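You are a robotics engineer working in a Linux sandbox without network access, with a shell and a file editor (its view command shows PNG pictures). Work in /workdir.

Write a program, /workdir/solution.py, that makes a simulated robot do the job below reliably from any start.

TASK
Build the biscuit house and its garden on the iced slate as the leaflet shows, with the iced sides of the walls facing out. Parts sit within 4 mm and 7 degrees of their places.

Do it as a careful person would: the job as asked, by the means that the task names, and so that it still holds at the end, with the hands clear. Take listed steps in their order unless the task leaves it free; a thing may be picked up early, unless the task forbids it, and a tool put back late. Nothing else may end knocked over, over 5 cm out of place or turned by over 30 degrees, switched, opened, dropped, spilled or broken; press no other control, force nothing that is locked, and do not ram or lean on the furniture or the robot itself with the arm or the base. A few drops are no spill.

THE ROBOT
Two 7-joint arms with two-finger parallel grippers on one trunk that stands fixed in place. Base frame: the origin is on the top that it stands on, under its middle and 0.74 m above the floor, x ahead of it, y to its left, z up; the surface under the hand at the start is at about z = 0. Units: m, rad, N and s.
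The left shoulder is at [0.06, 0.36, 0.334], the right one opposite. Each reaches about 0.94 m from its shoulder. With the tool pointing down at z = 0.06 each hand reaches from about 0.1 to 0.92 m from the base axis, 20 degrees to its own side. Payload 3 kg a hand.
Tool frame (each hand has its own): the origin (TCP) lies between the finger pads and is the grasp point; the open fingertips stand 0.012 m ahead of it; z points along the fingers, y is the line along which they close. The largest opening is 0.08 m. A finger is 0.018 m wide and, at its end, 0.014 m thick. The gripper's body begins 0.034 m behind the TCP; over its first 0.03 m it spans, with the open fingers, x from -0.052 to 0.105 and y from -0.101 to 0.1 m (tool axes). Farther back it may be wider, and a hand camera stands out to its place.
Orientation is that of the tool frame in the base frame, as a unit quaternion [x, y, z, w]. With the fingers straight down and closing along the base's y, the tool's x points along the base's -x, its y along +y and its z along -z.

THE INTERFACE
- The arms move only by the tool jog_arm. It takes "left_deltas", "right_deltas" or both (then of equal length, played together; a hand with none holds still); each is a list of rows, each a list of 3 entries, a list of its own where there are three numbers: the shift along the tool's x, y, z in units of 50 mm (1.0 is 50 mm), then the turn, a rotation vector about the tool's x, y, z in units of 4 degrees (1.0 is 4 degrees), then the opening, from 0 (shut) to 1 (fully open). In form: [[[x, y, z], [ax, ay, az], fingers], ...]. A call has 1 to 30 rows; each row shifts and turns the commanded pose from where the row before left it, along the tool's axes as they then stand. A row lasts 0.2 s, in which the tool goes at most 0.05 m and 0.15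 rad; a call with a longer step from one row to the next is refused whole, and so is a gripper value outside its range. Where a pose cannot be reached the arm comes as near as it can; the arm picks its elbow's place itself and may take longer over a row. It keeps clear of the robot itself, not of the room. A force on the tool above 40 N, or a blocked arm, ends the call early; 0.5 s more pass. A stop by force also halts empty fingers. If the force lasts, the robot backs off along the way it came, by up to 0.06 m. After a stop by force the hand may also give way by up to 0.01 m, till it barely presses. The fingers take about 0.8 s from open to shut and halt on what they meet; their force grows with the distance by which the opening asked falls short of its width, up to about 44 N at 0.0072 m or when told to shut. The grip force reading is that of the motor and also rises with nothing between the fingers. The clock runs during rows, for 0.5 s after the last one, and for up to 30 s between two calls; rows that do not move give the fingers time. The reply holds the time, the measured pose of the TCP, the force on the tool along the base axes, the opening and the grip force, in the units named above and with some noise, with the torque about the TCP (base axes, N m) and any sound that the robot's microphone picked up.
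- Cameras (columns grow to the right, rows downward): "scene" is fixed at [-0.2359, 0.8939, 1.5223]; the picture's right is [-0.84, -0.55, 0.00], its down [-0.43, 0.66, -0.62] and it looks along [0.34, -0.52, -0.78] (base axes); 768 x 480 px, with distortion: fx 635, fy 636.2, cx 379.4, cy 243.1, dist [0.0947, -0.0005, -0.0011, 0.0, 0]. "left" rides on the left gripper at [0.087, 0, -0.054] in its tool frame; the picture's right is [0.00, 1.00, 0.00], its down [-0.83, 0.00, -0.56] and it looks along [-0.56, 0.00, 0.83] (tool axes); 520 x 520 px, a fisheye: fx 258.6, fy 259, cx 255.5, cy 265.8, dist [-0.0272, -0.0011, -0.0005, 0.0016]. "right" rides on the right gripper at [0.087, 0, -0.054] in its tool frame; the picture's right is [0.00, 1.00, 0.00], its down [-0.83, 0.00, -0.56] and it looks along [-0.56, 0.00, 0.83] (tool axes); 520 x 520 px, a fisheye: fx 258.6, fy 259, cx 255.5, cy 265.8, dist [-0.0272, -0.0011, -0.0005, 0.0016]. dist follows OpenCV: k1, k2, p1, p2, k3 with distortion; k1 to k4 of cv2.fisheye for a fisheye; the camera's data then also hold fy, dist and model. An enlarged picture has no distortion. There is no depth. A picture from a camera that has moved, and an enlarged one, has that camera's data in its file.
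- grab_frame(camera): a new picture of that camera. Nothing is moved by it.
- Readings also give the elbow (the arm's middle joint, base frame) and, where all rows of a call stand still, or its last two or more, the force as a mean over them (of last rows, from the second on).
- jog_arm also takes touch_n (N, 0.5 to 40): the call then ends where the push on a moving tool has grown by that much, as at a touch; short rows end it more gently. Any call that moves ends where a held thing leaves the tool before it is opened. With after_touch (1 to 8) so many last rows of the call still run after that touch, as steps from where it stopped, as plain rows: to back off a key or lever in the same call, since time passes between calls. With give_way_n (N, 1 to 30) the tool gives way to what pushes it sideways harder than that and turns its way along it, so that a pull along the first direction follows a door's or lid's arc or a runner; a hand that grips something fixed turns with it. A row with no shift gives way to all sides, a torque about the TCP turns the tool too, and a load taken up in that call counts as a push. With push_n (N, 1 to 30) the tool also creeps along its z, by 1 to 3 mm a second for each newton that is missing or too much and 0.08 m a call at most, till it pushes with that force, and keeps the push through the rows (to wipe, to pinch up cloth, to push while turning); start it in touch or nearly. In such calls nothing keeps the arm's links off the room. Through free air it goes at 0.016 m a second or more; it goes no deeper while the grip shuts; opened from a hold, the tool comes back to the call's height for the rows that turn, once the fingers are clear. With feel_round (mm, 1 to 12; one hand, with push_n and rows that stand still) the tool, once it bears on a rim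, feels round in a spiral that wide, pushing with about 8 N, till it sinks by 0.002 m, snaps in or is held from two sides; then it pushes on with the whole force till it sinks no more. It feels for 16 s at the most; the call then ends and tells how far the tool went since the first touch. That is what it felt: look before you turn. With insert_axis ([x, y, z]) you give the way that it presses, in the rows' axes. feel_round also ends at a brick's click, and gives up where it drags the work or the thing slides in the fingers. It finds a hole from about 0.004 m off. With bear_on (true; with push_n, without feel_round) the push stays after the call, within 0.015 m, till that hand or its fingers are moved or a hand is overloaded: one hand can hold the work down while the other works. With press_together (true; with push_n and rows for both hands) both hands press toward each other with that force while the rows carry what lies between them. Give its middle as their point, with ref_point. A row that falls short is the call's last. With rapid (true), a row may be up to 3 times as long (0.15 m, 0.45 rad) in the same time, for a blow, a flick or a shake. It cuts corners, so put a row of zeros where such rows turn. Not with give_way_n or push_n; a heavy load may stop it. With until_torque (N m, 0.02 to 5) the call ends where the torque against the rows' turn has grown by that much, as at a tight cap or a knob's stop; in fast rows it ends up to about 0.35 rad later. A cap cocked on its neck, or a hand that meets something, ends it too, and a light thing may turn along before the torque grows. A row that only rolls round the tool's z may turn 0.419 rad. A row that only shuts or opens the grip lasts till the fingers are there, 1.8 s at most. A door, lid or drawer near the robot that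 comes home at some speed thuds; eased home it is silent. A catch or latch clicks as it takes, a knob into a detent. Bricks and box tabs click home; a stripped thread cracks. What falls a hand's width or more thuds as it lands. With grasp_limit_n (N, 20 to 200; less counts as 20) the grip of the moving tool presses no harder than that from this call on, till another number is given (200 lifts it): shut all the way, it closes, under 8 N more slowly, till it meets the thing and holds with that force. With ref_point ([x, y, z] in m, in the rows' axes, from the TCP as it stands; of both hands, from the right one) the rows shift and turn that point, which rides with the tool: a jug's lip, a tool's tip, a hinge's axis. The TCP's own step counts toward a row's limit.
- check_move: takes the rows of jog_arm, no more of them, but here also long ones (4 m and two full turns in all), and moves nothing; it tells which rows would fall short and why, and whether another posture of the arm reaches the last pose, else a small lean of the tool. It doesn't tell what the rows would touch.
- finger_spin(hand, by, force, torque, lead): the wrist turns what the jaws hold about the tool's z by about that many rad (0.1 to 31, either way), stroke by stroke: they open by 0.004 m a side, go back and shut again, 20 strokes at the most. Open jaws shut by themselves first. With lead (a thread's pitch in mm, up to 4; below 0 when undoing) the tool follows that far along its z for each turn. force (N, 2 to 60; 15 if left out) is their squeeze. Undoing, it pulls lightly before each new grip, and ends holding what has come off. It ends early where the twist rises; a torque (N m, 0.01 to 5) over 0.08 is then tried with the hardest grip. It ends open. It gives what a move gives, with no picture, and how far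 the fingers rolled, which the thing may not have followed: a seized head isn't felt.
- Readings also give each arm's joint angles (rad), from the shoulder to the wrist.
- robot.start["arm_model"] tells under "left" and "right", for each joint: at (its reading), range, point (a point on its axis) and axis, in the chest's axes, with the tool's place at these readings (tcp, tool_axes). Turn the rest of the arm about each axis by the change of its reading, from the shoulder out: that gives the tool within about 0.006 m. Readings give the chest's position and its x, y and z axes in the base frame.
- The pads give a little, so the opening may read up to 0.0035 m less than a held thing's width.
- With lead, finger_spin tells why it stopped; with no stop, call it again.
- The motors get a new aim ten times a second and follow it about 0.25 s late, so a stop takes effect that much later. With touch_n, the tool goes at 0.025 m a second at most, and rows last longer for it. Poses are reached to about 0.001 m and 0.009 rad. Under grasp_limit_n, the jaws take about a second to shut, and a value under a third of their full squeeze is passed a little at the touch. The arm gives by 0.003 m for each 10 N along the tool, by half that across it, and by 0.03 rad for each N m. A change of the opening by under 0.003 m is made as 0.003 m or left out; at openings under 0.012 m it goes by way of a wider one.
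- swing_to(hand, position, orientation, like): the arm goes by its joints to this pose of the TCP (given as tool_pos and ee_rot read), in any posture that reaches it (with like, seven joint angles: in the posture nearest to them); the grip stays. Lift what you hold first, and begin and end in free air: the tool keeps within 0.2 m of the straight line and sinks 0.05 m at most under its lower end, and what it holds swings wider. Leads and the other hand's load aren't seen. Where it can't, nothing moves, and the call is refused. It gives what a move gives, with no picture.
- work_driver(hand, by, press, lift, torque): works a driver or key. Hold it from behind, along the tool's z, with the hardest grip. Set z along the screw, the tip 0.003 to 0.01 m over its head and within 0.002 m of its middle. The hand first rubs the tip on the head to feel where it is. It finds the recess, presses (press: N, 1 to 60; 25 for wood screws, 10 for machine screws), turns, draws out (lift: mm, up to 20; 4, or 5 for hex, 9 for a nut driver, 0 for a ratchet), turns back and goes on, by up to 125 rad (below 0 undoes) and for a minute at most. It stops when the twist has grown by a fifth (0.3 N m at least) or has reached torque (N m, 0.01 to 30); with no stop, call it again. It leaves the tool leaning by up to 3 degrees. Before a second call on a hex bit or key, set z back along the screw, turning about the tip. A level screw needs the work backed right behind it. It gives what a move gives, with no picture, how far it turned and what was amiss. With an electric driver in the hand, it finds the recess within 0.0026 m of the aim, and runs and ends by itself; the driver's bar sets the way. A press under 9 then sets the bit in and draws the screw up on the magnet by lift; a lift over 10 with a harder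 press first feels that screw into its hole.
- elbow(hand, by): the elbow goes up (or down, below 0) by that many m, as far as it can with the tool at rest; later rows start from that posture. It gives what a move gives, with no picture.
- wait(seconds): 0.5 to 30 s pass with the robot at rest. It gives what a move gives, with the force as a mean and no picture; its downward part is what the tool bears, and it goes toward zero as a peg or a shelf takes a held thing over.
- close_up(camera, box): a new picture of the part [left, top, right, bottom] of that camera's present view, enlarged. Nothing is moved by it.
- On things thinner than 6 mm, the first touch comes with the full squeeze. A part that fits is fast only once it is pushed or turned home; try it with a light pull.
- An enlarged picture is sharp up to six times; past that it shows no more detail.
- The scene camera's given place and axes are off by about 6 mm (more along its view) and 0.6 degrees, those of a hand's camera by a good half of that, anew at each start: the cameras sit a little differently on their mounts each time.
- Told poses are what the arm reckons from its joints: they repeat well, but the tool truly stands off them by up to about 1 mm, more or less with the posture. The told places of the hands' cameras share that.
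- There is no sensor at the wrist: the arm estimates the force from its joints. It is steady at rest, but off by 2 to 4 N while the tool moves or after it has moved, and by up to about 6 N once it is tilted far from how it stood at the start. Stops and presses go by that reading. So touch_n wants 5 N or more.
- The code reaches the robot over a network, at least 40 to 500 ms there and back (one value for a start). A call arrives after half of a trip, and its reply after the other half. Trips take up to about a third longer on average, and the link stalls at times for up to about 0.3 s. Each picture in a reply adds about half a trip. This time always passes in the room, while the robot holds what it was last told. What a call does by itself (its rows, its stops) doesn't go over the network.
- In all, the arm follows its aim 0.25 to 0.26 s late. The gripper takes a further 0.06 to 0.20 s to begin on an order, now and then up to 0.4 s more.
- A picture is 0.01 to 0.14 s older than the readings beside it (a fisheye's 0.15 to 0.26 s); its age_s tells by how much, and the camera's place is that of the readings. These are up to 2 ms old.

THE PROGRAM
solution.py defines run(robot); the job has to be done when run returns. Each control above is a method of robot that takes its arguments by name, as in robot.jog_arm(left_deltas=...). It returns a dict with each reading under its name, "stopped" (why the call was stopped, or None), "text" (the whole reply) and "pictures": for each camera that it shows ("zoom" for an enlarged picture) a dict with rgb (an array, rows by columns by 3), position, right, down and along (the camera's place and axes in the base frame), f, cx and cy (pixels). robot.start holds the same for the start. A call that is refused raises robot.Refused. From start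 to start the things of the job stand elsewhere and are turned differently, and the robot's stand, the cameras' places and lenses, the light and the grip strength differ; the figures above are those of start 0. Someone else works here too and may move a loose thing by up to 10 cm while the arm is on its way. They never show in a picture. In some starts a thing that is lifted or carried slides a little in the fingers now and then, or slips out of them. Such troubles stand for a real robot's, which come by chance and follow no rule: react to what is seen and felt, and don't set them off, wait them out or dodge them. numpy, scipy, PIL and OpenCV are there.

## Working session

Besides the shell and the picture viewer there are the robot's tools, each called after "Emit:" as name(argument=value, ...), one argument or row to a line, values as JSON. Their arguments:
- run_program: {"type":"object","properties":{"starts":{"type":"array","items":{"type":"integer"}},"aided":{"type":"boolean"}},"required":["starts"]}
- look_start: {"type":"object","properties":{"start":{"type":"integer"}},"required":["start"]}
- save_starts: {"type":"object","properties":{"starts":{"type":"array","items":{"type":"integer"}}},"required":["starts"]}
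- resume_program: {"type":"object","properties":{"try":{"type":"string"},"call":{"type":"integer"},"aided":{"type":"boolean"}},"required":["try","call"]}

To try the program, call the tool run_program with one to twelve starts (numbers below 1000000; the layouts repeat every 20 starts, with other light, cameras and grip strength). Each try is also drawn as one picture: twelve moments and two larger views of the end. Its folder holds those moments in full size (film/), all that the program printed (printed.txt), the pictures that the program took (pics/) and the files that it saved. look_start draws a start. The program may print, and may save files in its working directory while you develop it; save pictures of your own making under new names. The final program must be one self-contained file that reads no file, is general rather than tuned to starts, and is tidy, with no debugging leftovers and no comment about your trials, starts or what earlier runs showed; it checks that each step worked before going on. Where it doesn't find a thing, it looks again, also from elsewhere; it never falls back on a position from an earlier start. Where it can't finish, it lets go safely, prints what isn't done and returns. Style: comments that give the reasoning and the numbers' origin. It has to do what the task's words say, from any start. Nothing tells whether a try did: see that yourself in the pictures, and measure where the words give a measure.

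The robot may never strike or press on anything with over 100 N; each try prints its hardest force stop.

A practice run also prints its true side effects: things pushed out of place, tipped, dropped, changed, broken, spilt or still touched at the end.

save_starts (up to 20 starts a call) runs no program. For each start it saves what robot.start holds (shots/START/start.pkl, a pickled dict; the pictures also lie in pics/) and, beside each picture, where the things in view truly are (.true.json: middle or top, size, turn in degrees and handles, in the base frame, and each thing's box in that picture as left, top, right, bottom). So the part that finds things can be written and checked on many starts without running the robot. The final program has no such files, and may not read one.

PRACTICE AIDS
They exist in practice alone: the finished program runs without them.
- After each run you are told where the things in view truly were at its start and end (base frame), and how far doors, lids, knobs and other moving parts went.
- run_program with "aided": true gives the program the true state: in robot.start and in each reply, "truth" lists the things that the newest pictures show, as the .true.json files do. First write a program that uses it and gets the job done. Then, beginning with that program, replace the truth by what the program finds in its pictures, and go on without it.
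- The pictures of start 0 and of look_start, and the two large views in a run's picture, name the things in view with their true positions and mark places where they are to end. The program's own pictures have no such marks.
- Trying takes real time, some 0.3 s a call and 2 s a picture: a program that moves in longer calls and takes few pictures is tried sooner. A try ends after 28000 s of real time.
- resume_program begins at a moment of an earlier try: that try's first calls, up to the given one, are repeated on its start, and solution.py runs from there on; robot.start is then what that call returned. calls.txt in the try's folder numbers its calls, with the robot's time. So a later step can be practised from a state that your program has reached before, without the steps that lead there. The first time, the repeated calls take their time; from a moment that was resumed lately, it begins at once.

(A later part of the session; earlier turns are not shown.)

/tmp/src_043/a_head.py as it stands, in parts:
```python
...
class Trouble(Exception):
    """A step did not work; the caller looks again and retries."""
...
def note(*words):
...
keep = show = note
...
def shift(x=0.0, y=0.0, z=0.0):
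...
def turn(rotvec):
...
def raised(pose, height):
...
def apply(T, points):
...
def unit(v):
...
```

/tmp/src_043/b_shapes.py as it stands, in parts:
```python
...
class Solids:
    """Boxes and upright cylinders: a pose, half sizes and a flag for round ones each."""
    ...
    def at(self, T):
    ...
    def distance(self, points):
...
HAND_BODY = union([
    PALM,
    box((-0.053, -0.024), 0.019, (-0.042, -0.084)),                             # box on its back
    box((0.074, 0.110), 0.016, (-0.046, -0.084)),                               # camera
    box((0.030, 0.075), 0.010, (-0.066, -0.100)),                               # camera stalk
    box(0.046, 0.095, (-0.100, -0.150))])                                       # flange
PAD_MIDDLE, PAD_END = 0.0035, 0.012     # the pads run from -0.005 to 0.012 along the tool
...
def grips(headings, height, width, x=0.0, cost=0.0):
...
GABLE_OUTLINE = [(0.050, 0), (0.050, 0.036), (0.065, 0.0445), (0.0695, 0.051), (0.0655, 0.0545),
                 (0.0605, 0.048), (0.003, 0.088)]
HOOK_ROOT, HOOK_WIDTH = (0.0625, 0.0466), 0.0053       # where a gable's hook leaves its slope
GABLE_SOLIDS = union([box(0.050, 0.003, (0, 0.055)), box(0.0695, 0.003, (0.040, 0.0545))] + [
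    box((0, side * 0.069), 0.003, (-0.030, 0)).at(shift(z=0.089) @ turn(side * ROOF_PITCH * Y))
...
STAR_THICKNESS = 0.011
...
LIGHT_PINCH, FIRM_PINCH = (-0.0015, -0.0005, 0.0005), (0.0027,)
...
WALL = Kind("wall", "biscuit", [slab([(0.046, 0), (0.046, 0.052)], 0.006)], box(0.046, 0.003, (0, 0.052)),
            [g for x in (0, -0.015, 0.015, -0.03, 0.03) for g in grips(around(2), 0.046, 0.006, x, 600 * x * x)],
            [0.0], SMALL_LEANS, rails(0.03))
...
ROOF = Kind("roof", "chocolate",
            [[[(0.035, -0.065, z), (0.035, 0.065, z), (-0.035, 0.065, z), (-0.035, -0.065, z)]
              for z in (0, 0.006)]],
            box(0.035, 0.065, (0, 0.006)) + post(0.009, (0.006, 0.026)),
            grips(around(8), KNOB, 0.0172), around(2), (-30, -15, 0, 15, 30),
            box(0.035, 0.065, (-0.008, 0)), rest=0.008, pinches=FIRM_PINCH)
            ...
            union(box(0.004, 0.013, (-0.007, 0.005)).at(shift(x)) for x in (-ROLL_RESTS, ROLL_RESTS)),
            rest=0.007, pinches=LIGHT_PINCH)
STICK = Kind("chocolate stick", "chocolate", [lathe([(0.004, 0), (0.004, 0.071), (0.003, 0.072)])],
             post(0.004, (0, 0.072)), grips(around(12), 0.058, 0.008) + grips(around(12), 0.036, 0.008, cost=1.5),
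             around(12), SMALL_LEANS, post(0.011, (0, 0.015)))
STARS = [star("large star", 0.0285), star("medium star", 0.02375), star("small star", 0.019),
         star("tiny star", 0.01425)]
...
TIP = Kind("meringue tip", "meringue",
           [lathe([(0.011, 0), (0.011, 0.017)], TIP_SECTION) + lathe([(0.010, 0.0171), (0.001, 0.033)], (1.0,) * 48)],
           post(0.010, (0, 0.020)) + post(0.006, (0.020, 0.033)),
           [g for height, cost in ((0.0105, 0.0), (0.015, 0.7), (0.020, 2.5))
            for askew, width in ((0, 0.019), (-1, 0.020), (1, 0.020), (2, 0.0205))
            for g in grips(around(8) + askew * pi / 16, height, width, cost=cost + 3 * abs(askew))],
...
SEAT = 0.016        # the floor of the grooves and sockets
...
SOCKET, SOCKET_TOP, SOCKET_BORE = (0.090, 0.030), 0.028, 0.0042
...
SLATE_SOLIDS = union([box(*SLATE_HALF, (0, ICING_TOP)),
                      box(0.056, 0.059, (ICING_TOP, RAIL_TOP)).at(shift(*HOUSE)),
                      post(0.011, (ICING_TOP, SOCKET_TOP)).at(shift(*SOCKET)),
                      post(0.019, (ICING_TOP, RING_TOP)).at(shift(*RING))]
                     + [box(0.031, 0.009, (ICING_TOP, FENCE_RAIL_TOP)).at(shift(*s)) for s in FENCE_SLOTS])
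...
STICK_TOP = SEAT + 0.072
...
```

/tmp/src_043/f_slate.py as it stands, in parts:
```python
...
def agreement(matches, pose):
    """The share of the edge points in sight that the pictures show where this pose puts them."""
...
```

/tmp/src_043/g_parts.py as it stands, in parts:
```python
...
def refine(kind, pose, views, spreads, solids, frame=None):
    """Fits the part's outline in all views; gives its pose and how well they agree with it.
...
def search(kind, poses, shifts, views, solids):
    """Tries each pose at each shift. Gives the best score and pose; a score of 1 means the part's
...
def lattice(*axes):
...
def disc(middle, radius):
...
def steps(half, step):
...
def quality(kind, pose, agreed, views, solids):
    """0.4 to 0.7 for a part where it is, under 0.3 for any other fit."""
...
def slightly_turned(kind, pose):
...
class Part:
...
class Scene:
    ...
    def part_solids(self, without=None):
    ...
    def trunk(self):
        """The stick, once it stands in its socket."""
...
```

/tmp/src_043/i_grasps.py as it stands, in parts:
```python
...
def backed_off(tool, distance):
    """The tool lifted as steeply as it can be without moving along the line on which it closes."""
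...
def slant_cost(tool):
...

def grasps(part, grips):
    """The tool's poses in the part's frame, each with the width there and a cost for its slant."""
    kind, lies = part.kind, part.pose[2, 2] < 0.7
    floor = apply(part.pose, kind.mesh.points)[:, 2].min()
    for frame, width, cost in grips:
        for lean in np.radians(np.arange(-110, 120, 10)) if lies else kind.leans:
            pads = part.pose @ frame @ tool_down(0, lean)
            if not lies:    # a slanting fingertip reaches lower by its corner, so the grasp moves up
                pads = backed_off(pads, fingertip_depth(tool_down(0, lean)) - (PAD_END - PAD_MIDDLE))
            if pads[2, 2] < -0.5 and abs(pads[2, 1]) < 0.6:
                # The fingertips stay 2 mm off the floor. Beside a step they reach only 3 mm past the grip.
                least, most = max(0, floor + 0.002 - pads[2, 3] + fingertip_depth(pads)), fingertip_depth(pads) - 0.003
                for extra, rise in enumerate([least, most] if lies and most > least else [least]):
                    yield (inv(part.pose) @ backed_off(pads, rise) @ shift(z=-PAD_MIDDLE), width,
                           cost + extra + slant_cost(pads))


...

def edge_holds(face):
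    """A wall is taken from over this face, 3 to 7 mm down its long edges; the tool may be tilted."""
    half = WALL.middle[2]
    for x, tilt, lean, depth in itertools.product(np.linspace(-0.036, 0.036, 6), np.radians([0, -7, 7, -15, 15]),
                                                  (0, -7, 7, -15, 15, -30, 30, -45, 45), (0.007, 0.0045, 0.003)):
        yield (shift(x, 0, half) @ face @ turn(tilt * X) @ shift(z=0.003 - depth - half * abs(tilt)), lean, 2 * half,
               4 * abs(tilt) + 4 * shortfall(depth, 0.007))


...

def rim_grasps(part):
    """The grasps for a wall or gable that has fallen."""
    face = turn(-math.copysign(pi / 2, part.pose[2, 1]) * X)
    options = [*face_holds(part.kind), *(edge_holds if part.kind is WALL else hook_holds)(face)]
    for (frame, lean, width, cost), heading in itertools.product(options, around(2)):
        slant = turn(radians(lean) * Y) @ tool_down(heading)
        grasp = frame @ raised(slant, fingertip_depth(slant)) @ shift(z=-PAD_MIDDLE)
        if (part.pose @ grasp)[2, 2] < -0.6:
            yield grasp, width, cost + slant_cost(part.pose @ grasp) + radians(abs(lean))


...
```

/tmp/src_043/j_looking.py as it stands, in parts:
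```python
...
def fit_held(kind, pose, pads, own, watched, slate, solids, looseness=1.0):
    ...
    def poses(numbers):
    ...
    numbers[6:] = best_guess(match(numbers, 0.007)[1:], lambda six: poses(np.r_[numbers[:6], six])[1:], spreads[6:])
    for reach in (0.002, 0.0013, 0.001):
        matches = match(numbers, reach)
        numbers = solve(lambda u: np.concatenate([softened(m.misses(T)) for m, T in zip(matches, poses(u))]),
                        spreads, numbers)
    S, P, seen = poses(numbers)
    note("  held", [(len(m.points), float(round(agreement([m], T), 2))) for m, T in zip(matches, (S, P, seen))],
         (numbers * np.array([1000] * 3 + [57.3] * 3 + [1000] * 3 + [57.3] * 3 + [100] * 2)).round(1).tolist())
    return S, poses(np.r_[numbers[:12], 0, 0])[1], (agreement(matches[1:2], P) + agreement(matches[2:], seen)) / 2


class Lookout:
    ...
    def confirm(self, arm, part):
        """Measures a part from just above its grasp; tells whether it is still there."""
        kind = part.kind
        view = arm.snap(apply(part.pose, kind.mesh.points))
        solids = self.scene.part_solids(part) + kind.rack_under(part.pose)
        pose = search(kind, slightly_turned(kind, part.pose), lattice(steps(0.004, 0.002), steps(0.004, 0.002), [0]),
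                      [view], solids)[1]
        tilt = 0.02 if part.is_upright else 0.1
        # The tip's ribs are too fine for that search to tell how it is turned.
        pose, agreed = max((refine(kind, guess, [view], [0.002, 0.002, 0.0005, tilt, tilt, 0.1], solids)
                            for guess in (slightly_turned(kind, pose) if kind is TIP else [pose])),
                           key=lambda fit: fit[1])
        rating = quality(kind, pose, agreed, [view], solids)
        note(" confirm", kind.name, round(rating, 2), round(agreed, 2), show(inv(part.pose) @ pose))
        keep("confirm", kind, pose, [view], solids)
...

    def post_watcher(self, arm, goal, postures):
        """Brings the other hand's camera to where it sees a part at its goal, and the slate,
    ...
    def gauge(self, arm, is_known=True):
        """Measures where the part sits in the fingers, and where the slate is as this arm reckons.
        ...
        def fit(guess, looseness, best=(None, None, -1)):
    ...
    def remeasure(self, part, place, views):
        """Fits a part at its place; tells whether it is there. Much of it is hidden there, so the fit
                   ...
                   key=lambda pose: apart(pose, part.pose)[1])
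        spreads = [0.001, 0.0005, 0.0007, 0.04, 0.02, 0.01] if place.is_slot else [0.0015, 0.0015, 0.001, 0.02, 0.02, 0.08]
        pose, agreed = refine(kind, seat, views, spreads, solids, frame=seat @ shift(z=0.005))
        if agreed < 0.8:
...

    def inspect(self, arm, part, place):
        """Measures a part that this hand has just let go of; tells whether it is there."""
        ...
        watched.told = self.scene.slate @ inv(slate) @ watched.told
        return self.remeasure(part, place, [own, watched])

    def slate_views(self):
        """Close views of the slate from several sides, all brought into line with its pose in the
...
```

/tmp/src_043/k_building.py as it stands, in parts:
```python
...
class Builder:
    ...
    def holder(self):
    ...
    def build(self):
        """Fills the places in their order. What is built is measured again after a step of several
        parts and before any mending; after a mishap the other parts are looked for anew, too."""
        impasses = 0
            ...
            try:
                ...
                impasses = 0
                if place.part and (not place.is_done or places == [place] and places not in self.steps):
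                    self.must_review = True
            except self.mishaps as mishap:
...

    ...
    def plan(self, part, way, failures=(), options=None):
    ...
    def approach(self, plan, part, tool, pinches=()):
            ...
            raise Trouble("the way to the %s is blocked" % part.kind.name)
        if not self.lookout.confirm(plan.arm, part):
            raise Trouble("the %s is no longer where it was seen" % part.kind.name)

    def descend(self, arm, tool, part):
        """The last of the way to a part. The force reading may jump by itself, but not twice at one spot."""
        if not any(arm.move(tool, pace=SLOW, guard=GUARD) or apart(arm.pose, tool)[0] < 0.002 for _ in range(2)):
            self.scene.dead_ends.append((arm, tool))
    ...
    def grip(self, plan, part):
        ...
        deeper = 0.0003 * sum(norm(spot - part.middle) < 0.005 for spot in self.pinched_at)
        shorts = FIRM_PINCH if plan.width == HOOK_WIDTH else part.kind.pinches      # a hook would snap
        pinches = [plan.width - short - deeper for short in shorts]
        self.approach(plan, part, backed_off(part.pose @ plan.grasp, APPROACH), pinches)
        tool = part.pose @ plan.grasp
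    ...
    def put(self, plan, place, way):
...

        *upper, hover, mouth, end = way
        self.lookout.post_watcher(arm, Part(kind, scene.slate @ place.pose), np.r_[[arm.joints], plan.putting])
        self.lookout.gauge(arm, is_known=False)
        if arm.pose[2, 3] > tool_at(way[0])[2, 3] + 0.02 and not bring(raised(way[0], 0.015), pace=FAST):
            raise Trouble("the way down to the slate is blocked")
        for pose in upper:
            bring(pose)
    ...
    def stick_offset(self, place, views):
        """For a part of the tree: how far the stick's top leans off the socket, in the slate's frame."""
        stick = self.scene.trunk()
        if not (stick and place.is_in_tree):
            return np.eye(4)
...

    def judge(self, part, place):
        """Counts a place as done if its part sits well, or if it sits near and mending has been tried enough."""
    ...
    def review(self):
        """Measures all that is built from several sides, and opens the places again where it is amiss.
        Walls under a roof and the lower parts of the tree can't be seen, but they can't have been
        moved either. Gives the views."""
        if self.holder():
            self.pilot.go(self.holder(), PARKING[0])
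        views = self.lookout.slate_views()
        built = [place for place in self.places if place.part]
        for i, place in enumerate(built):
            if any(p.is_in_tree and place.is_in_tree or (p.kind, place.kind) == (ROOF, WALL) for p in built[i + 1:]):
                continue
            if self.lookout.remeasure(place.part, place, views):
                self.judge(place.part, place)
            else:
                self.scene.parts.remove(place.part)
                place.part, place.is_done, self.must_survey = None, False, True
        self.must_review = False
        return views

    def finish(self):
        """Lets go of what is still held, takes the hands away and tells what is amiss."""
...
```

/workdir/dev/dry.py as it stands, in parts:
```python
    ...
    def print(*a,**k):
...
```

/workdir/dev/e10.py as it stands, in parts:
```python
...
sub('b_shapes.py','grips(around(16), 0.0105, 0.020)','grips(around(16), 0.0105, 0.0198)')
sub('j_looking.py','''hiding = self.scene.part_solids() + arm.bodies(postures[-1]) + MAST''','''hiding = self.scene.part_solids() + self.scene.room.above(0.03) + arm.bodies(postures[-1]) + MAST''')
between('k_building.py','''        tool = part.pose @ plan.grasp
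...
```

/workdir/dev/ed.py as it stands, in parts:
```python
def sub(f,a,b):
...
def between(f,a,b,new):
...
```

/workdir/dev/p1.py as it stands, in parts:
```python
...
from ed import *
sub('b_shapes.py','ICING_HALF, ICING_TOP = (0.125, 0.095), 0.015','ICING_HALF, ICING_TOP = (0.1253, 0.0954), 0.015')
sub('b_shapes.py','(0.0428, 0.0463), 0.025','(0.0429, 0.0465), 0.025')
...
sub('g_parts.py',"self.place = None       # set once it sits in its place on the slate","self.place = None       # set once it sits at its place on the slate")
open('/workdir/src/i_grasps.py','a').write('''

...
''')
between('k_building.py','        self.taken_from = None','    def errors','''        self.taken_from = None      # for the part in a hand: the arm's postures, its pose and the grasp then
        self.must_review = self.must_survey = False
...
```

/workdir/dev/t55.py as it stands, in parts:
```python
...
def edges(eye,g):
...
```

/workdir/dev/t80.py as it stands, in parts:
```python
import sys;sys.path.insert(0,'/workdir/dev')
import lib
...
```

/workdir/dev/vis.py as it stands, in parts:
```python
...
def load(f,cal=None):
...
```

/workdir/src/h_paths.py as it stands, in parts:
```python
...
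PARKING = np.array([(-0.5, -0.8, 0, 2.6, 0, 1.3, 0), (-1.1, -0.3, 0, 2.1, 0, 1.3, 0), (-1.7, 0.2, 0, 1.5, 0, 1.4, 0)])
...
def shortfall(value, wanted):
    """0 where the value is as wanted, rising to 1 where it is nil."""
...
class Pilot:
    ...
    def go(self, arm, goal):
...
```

```bash
cd /workdir; export OMP_NUM_THREADS=1; cat > /tmp/ed1.py <<'E'
import sys;sys.path.insert(0,'/workdir/dev')
from ed import *
# B
sub('j_looking.py','''    return S, poses(np.r_[numbers[:12], 0, 0])[1], (agreement(matches[1:2], P) + agreement(matches[2:], seen)) / 2
''','''    weights = [min(len(m.points), 20) + 1 for m in matches[1:]]     # a view may show next to nothing of it
    return S, poses(np.r_[numbers[:12], 0, 0])[1], np.average([agreement(matches[1:2], P), agreement(matches[2:], seen)],
                                                             weights=weights)
''')
# C
sub('k_building.py','''        if not self.lookout.confirm(plan.arm, part):
            raise Trouble("the %s is no longer where it was seen" % part.kind.name)
''','''        if not self.lookout.confirm(plan.arm, part):
            self.scene.dead_ends.append((plan.arm, tool))
            if not part.place:
                self.scene.parts.remove(part)
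            raise Trouble("the %s is no longer where it was seen" % part.kind.name)
''')
between('j_looking.py','''        # The tip's ribs are too fine''','''        note(" confirm"''','''        # That search can't tell how the tip's fine ribs are turned, nor one star of the tree from the next.
        guesses = (slightly_turned(kind, pose) if kind is TIP else [pose]) + [part.pose] * bool(part.place)
        pose, agreed = max((refine(kind, guess, [view], [0.002, 0.002, 0.0005, tilt, tilt, 0.1], solids)
                            for guess in guesses), key=lambda fit: fit[1])
        rating = agreed / 2 if part.place else quality(kind, pose, agreed, [view], solids)
''')
# A
sub('j_looking.py','''    def inspect(self, arm, part, place):''','''    def measure_trunk(self, views, solids):
        """Follows the stick, which has 7 degrees of play in its socket. Its height is left free: in a
        single view, an error in that would pass for a lean."""
        stick, pivot = self.scene.trunk(), self.scene.slate @ shift(*SOCKET, (SEAT + SOCKET_TOP) / 2)
        solids = solids + self.scene.part_solids(stick) + SLATE_SOLIDS.at(self.scene.slate)
        leans = [pivot @ turn(lean) @ shift(z=(SEAT - SOCKET_TOP) / 2)
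                 for lean in lattice(steps(0.12, 0.02), steps(0.12, 0.02), [0]) if norm(lean) < 0.14]
        old, new = (refine(STICK, guess, views, [0.0003, 0.0003, 0.003, 0.02, 0.02, 1e-6], solids, frame=pivot)
                    for guess in (max(leans, key=lambda pose: pose[:3, 2] @ stick.pose[:3, 2]),
                                  search(STICK, leans, np.zeros((1, 3)), views, solids)[1]))
        pose, agreed = new if new[1] > old[1] + 0.15 else old
        keep("stick", STICK, pose, views, solids)
        note(" stick", round(agreed, 2), (1000 * apply(inv(pivot) @ pose, (STICK_TOP - SEAT) * Z)).round(1))
        if agreed > 0.4:
            stick.pose = pose

    def inspect(self, arm, part, place):''')
sub('j_looking.py','''        return self.remeasure(part, place, [own, watched])
''','''        if part.kind in STARS:
            self.measure_trunk([own, watched], Solids())
        return self.remeasure(part, place, [own, watched])
''')
sub('j_looking.py','else [0.0015, 0.0015, 0.001, 0.02, 0.02, 0.08]','''else [0.0015, 0.0015, 0.001, 0.02, 0.02, 0.08]
        spreads[5] *= 2 if kind in STARS else 1''')
between('k_building.py','''        stick = self.scene.trunk()
        if not (stick and''','''    def judge(''','''        if not (self.scene.trunk() and place.is_in_tree):
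            return np.eye(4)
        self.lookout.measure_trunk(views, self.holder().load.solids)
        top = apply(inv(self.scene.slate) @ self.scene.trunk().pose, (STICK_TOP - SEAT) * Z)
        return shift(*top[:2] - SOCKET)

''')
# E
sub('b_shapes.py','rest=0.007, pinches=LIGHT_PINCH)','rest=0.007, pinches=[short + 0.0002 for short in LIGHT_PINCH])      # it is softer than the tip')
# F
sub('b_shapes.py','''HOOK_ROOT, HOOK_WIDTH = (0.0625, 0.0466), 0.0053       # where a gable's hook leaves its slope
''','')
between('i_grasps.py','def edge_holds(face):','def rim_grasps','''def edge_holds(kind, face):
    """A biscuit is taken from over this face, 3 to 7 mm down its edges; the tool may be tilted. A wall is
    taken by its long edges. A gable is too wide for the jaws, but for the line from its foot to a hook's tip."""
    foot, tip = (np.array([x, 0, z]) for x, z in (GABLE_OUTLINE[0], GABLE_OUTLINE[4]))
    lines = ([(x * X, x * X + 2 * WALL.middle) for x in np.linspace(-0.036, 0.036, 6)] if kind is WALL
             else [(foot * [end, 1, 1], tip * [end, 1, 1]) for end in (1, -1)])
    for (a, b), tilt, lean, depth in itertools.product(lines, np.radians([0, -7, 7, -15, 15]),
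                                                       (0, -7, 7, -15, 15, -30, 30, -45, 45), (0.007, 0.0045, 0.003)):
        middle, width = shift(*(a + b) / 2) @ turn(math.asin(unit(b - a)[0]) * Y), norm(b - a)
        if kind is WALL or abs(lean) <= 15 and depth > 0.004:
            yield (middle @ face @ turn(tilt * X) @ shift(z=0.003 - depth - width / 2 * abs(tilt)), lean, width,
                   4 * abs(tilt) + 4 * shortfall(depth, 0.007))


''')
sub('i_grasps.py','*(edge_holds if part.kind is WALL else hook_holds)(face)]','*edge_holds(part.kind, face)]')
sub('k_building.py','''        shorts = FIRM_PINCH if plan.width == HOOK_WIDTH else part.kind.pinches      # a hook would snap
        pinches = [plan.width - short - deeper for short in shorts]
''','''        pinches = [plan.width - short - deeper for short in part.kind.pinches]
''')
# G: drop by grasp
sub('i_grasps.py','''def grasps(part, grips):''','''def star_drop(kind, grasp):
    """How far a star in this grasp has to slide down by itself, since the hand must stay 3.5 mm off the
    stick. A fall may turn the star and tilt the stick; the more the hand leans, the lower it gets."""
    drops = np.arange(0.0007, 0.02, 0.001)
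    tops = np.outer(STICK_TOP - SOCKET_TOP - STARS.index(kind) * STAR_THICKNESS - drops, Z)
    return drops[np.argmax(HAND_BODY.at(grasp).distance(disc(tops[:, None], 0.004)).min(1) > 0.0035)]


def grasps(part, grips):''')
sub('i_grasps.py','''                    yield (inv(part.pose) @ backed_off(pads, rise) @ shift(z=-PAD_MIDDLE), width,
                           cost + extra + slant_cost(pads))
''','''                    grasp = inv(part.pose) @ backed_off(pads, rise) @ shift(z=-PAD_MIDDLE)
                    fall = star_drop(kind, grasp) if kind in STARS else 0
                    yield grasp, width, cost + extra + slant_cost(pads) + 100 * fall
''')
sub('k_building.py','''        *upper, hover, mouth, end = way
        self.lookout.post_watcher(arm, Part(kind, scene.slate @ place.pose), np.r_[[arm.joints], plan.putting])
        self.lookout.gauge(arm, is_known=False)
''','''        *upper, hover, mouth, end = way
        self.lookout.post_watcher(arm, Part(kind, scene.slate @ place.pose), np.r_[[arm.joints], plan.putting])
        self.lookout.gauge(arm, is_known=False)
        if kind in STARS and way is place.way:
            end = raised(place.pose, star_drop(kind, arm.grasp))
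''')
between('k_building.py','''        """Measures all that is built from several''','''        self.must_review = False''','''        """Measures all that is built from several sides, and opens the places again where it is amiss.
        Walls under a roof can't be seen, but they can't have been moved either; nor can a star have left
        the stick. Gives the views."""
        if self.holder():
            self.pilot.go(self.holder(), PARKING[0])
        views = self.lookout.slate_views()
        built = [place for place in self.places if place.part]
        kinds = [place.kind for place in built]
        for place in built:
            if place.kind is WALL and ROOF in kinds:
                continue
            if place.kind is STICK and STARS[0] in kinds:
                self.lookout.measure_trunk(views, Solids())
            elif self.lookout.remeasure(place.part, place, views):
                self.judge(place.part, place)
            elif place.kind not in STARS:
                self.scene.parts.remove(place.part)
                place.part, place.is_done, self.must_survey = None, False, True
''')
sub('k_building.py','''                if place.part and (not place.is_done or places == [place] and places not in self.steps):
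''','''                is_milestone = places == [place] and places not in self.steps or place.kind is STARS[-1]
                if place.part and (is_milestone or not place.is_done):
''')
sub('k_building.py','''measured again after a step of several
        parts and before any mending; after a mishap''','''measured again after a step of several
        parts, after the stars and before any mending; after a mishap''')
E
python /tmp/ed1.py; sh dev/mk.sh; cat > /tmp/a.py <<'E'
import sys;sys.path.insert(0,'/workdir/dev')
from lib import *
for k in STARS[:3]:
    print([(round(math.degrees(math.acos(-g[2,2]))),round(1000*star_drop(k,g),1),round(c,2)) for g,w,c in grasps(Part(k,np.eye(4)),k.grips[:1])])
E
python /tmp/a.py; cat dev/t80.py
```

```text
[(30, np.float64(9.7), np.float64(1.18)), (20, np.float64(12.7), np.float64(1.36)), (10, np.float64(14.7), np.float64(1.49)), (0, np.float64(15.7), np.float64(1.57)), (10, np.float64(14.7), np.float64(1.49)), (20, np.float64(12.7), np.float64(1.36)), (30, np.float64(9.7), np.float64(1.18)), (40, np.float64(4.7), np.float64(0.84)), (50, np.float64(0.7), np.float64(0.64)), (58, np.float64(0.7), np.float64(0.84))]
[(30, np.float64(0.7), np.float64(0.28)), (20, np.float64(1.7), np.float64(0.26)), (10, np.float64(3.7), np.float64(0.39)), (0, np.float64(4.7), np.float64(0.47)), (10, np.float64(3.7), np.float64(0.39)), (20, np.float64(1.7), np.float64(0.26)), (30, np.float64(0.7), np.float64(0.28)), (40, np.float64(0.7), np.float64(0.44)), (50, np.float64(0.7), np.float64(0.64)), (58, np.float64(0.7), np.float64(0.84))]
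[(30, np.float64(0.7), np.float64(0.28)), (20, np.float64(0.7), np.float64(0.16)), (10, np.float64(0.7), np.float64(0.09)), (0, np.float64(0.7), np.float64(0.07)), (10, np.float64(0.7), np.float64(0.09)), (20, np.float64(0.7), np.float64(0.16)), (30, np.float64(0.7), np.float64(0.28)), (40, np.float64(0.7), np.float64(0.44)), (50, np.float64(0.7), np.float64(0.64)), (58, np.float64(0.7), np.float64(0.84))]
import sys;sys.path.insert(0,'/workdir/dev')
import lib
from lib import *
out=[]
lib.note=lambda *w:out.append(' '.join(map(str,w[:5]))) if w[0] in('STAGE','DRAW') or w[0]=='PLAN' and w[3]>4 else 0
lib.show=lambda T:''
def true_builder(n):
    b=Builder(KinRobot(n));t=true_scene(n);t.columns=b.scene.columns;b.scene.__dict__.update(t.__dict__);return b
def mock(b):
    def grip(plan,p):
        b._p=p;b._plan=plan;plan.arm.pose=p.pose@plan.grasp;plan.arm.grasp=plan.grasp;return True
    def set_down(post,tool): b.scene.lay(b._p,tool@inv(b._plan.grasp))
    def shove(p):
        plan,step=plan_shove(b.scene,b.arms,p)
        out.append('SHOVE %s %s %s'%(p.kind.name,plan and step.round(2)[:2],plan and (round(plan.cost,1),plan.width)))
        if plan:p.pose=shift(*step)@p.pose;b.scene.lay(p,p.pose)
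        return bool(plan)
    def draw(p,h): out.append('draw?');return False
    def deliver(plan,place):
        p=b._p;p.pose=b.scene.slate@place.pose;p.place=place;place.part=p;place.is_done=True
    b.grip=grip;b.lift=lambda a:0;b.set_down=set_down;b.shove=shove;b.hand_over=lambda plan,place:plan;b.deliver=deliver
    for a in b.arms:
        def move(*poses,a=a,**k): a.pose=poses[-1];return True
        a.move=move
    def let_go(arm,o): b.scene.parts.pop()
    b.let_go=let_go
if __name__=='__main__':
  for n in map(int,sys.argv[1:]):
    b=true_builder(n);mock(b);t=time.time();out.clear()
    for i in range(40):
        if not(pl:=b.open_places()):break
        place=min(pl,key=lambda p:p.is_deferred)
        try:b.fill(place)
        except Trouble as e:
            out.append('T %s'%e);place.is_done=True
    print(n,round(time.time()-t),'; '.join(out).replace('np.float64','')[:500],flush=True)
```

```bash
cd /workdir && ls && wc -l src/*.py && cat dev/mk.sh && cat dev/hooks.py && cat dev/p14.py && cat dev/resume.txt 2>/dev/null; cat resume.txt 2>/dev/null
```

```text
dev
pics
runs
shots
solution.py
src
start0
   107 src/a_head.py
   359 src/b_shapes.py
   132 src/c_kin.py
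   142 src/d_view.py
   170 src/e_arm.py
   212 src/f_slate.py
   446 src/g_parts.py
   184 src/h_paths.py
   325 src/i_grasps.py
   346 src/j_looking.py
   497 src/k_building.py
  2920 total
cd /workdir && cat src/*.py dev/hooks.py $1 > solution.py && python -c "import ast;ast.parse(open('solution.py').read())" && python -m pyflakes solution.py 2>/dev/null | grep -v redefinition | head


# ---- development hooks
import pickle,time,traceback,os
np.set_printoptions(precision=4,suppress=True,linewidth=200)
LOG=open('log.txt','w');CALLS=[0];T0=time.time();CLOCK=[0]
os.makedirs('k',exist_ok=True)
TROUBLES=[0]
def note(*w):
    TROUBLES[0]+=w[0]=='TROUBLE'
    print('%4d'%CALLS[0],*w,file=LOG,flush=True)
def show(T): return '['+' '.join('%.1f'%v for v in np.r_[T[:3,3]*1000,np.degrees(rotvec_of(T))])+']'
def freeze(v): return {k:x for k,x in v.__dict__.items() if k not in('open_pixels','colour_odds')}|{'lens':v.lens.__dict__,'eye':{k:x for k,x in v.eye.__dict__.items() if k!='lens'},'robot_bodies':v.robot_bodies.__dict__,'rgb':cv2.imencode('.png',v.rgb)[1]}
def keep(tag,kind,pose,views,solids):
    pickle.dump((tag,kind.name,pose,[freeze(v) for v in views],solids.__dict__),open('k/%04d_%s_%s.pkl'%(CALLS[0],tag,kind.name.replace(' ','')),'wb'))
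TRACE=open('trace.txt','w')
USUAL=('head pan','clock','left_','right_','chest','stops so far','left joints allow','right joints allow')
CAP=[7500];MAXT=[4]
class Cap(BaseException): pass
_call=Arm.call
def call(self,control,**a):
    CALLS[0]+=1
    if time.time()-T0>CAP[0] or TROUBLES[0]>MAXT[0]: raise Cap()
    try: r=_call(self,control,**a)
    except Trouble:
        note('SLIP at',control,self.hand,show(self.pose),'other',show(self.other.pose),'clock',CLOCK[0]);raise
    CLOCK[0]=r.get('clock',CLOCK[0])
    odd=[l for l in r['text'].splitlines() if not l.startswith(USUAL)]
    print(CALLS[0],CLOCK[0],round(time.time()-T0),control,self.hand,show(self.pose),self.joints,a.get('like') and np.array(a['like']),self.gap,r.get(self.hand+'_ft_force'),odd if control not in('close_up','grab_frame') else '',file=TRACE,flush=True)
    if control not in('close_up','grab_frame','check_move') and odd: note('   !!',control,self.hand,' | '.join(odd)[:330],'F',r.get(self.hand+'_ft_force'),'gap',self.gap)
    return r
Arm.call=call
_read=Scene.read_bench
def read_bench(self,views):
    keep('survey',WALL,self.slate,views,self.part_solids());_read(self,views)
Scene.read_bench=read_bench
def all_places(b): return b.places
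def dump_state(b):
    s=b.scene;P=all_places(b)
    pickle.dump(dict(eyes=[(a.eye.correction,a.eye.white) for a in b.arms],slate=s.slate,boards=s.boards,racks=s.racks.__dict__,room=s.room.__dict__,area=s.area,joints=[a.joints for a in b.arms],
        parts=[(p.kind.name,p.pose,P.index(p.place) if p.place in P else None) for p in s.parts],done=[p.part is not None for p in P]),open('k/%04d_state.pkl'%CALLS[0],'wb'))
def load_state(b,f):
    d=pickle.load(open(f,'rb'));s=b.scene;P=all_places(b);K={p.kind.name:p.kind for p in P}
    for a,e in zip(b.arms,d['eyes']):a.eye.correction,a.eye.white=e
    s.left_edge=.57;s.slate,s.boards,s.area=d['slate'],d['boards'],d['area'];s.racks=Solids();s.racks.__dict__.update(d['racks']);s.room=Solids();s.room.__dict__.update(d['room'])
    s.parts=[]
    for p,x in zip(P,d['done']):p.part=x or None
    for n,T,i in d['parts']:
        p=Part(K[n],T);s.parts.append(p)
        if i is not None:p.place=P[i];P[i].part=p;P[i].is_done=True
    return d
_fill=Builder.fill
def fill(self,place):
    dump_state(self);note('== FILL',place.kind.name,'clock',CLOCK[0],'real',round(time.time()-T0));return _fill(self,place)
Builder.fill=fill
def layout(robot):
    return min(range(20),key=lambda n:norm(np.subtract(pickle.load(open('/workdir/shots/%d/start.pkl'%n,'rb'))['left_tool_pos'],robot.start['left_tool_pos'])))
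_run=run
def run(robot):
    note('cwd',os.getcwd(),'layout',int(os.getcwd().split('start')[-1].split('_')[0])%20)
    try:_run(robot)
    except Cap: note('CAP');print('dev cap')
    except Exception: note(traceback.format_exc());print(traceback.format_exc()[-600:])
    note('END real',round(time.time()-T0),'cpu',round(time.process_time()),'MB',__import__('resource').getrusage(0).ru_maxrss//1000)

import glob
RESUME=eval(open("/workdir/dev/resume.txt").read())[int(os.getcwd().split("start")[-1].split("_")[0])]
MAXT[0]=0
def prepare(self):
    f=[x for x in sorted(glob.glob('/workdir/runs/%s/k/*_state.pkl'%RESUME[0])) if int(x.split('/')[-1][:4])<=RESUME[1]][-1]
    load_state(self,f)
Builder.prepare=prepare
_fill2=Builder.fill
def fill2(self,place):
    if self.places.index(place)>=RESUME[2]:
        self.review();raise Cap()
    return _fill2(self,place)
Builder.fill=fill2
_run2=run
def run(robot):
    s=dict(robot.start);s.update(robot.wait(seconds=.5));s['pictures']={h:robot.grab_frame(camera=h)['pictures'][h] for h in HANDS}
    if 'arm_model' not in s: print('no model');s['arm_model']=pickle.load(open('/workdir/shots/0/start.pkl','rb'))['arm_model']
    robot.start=s;_run2(robot)
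{67:('034_start67',122,1),63:('034_start63',180,2),65:('034_start65',153,2),68:('034_start68',246,2)}
```

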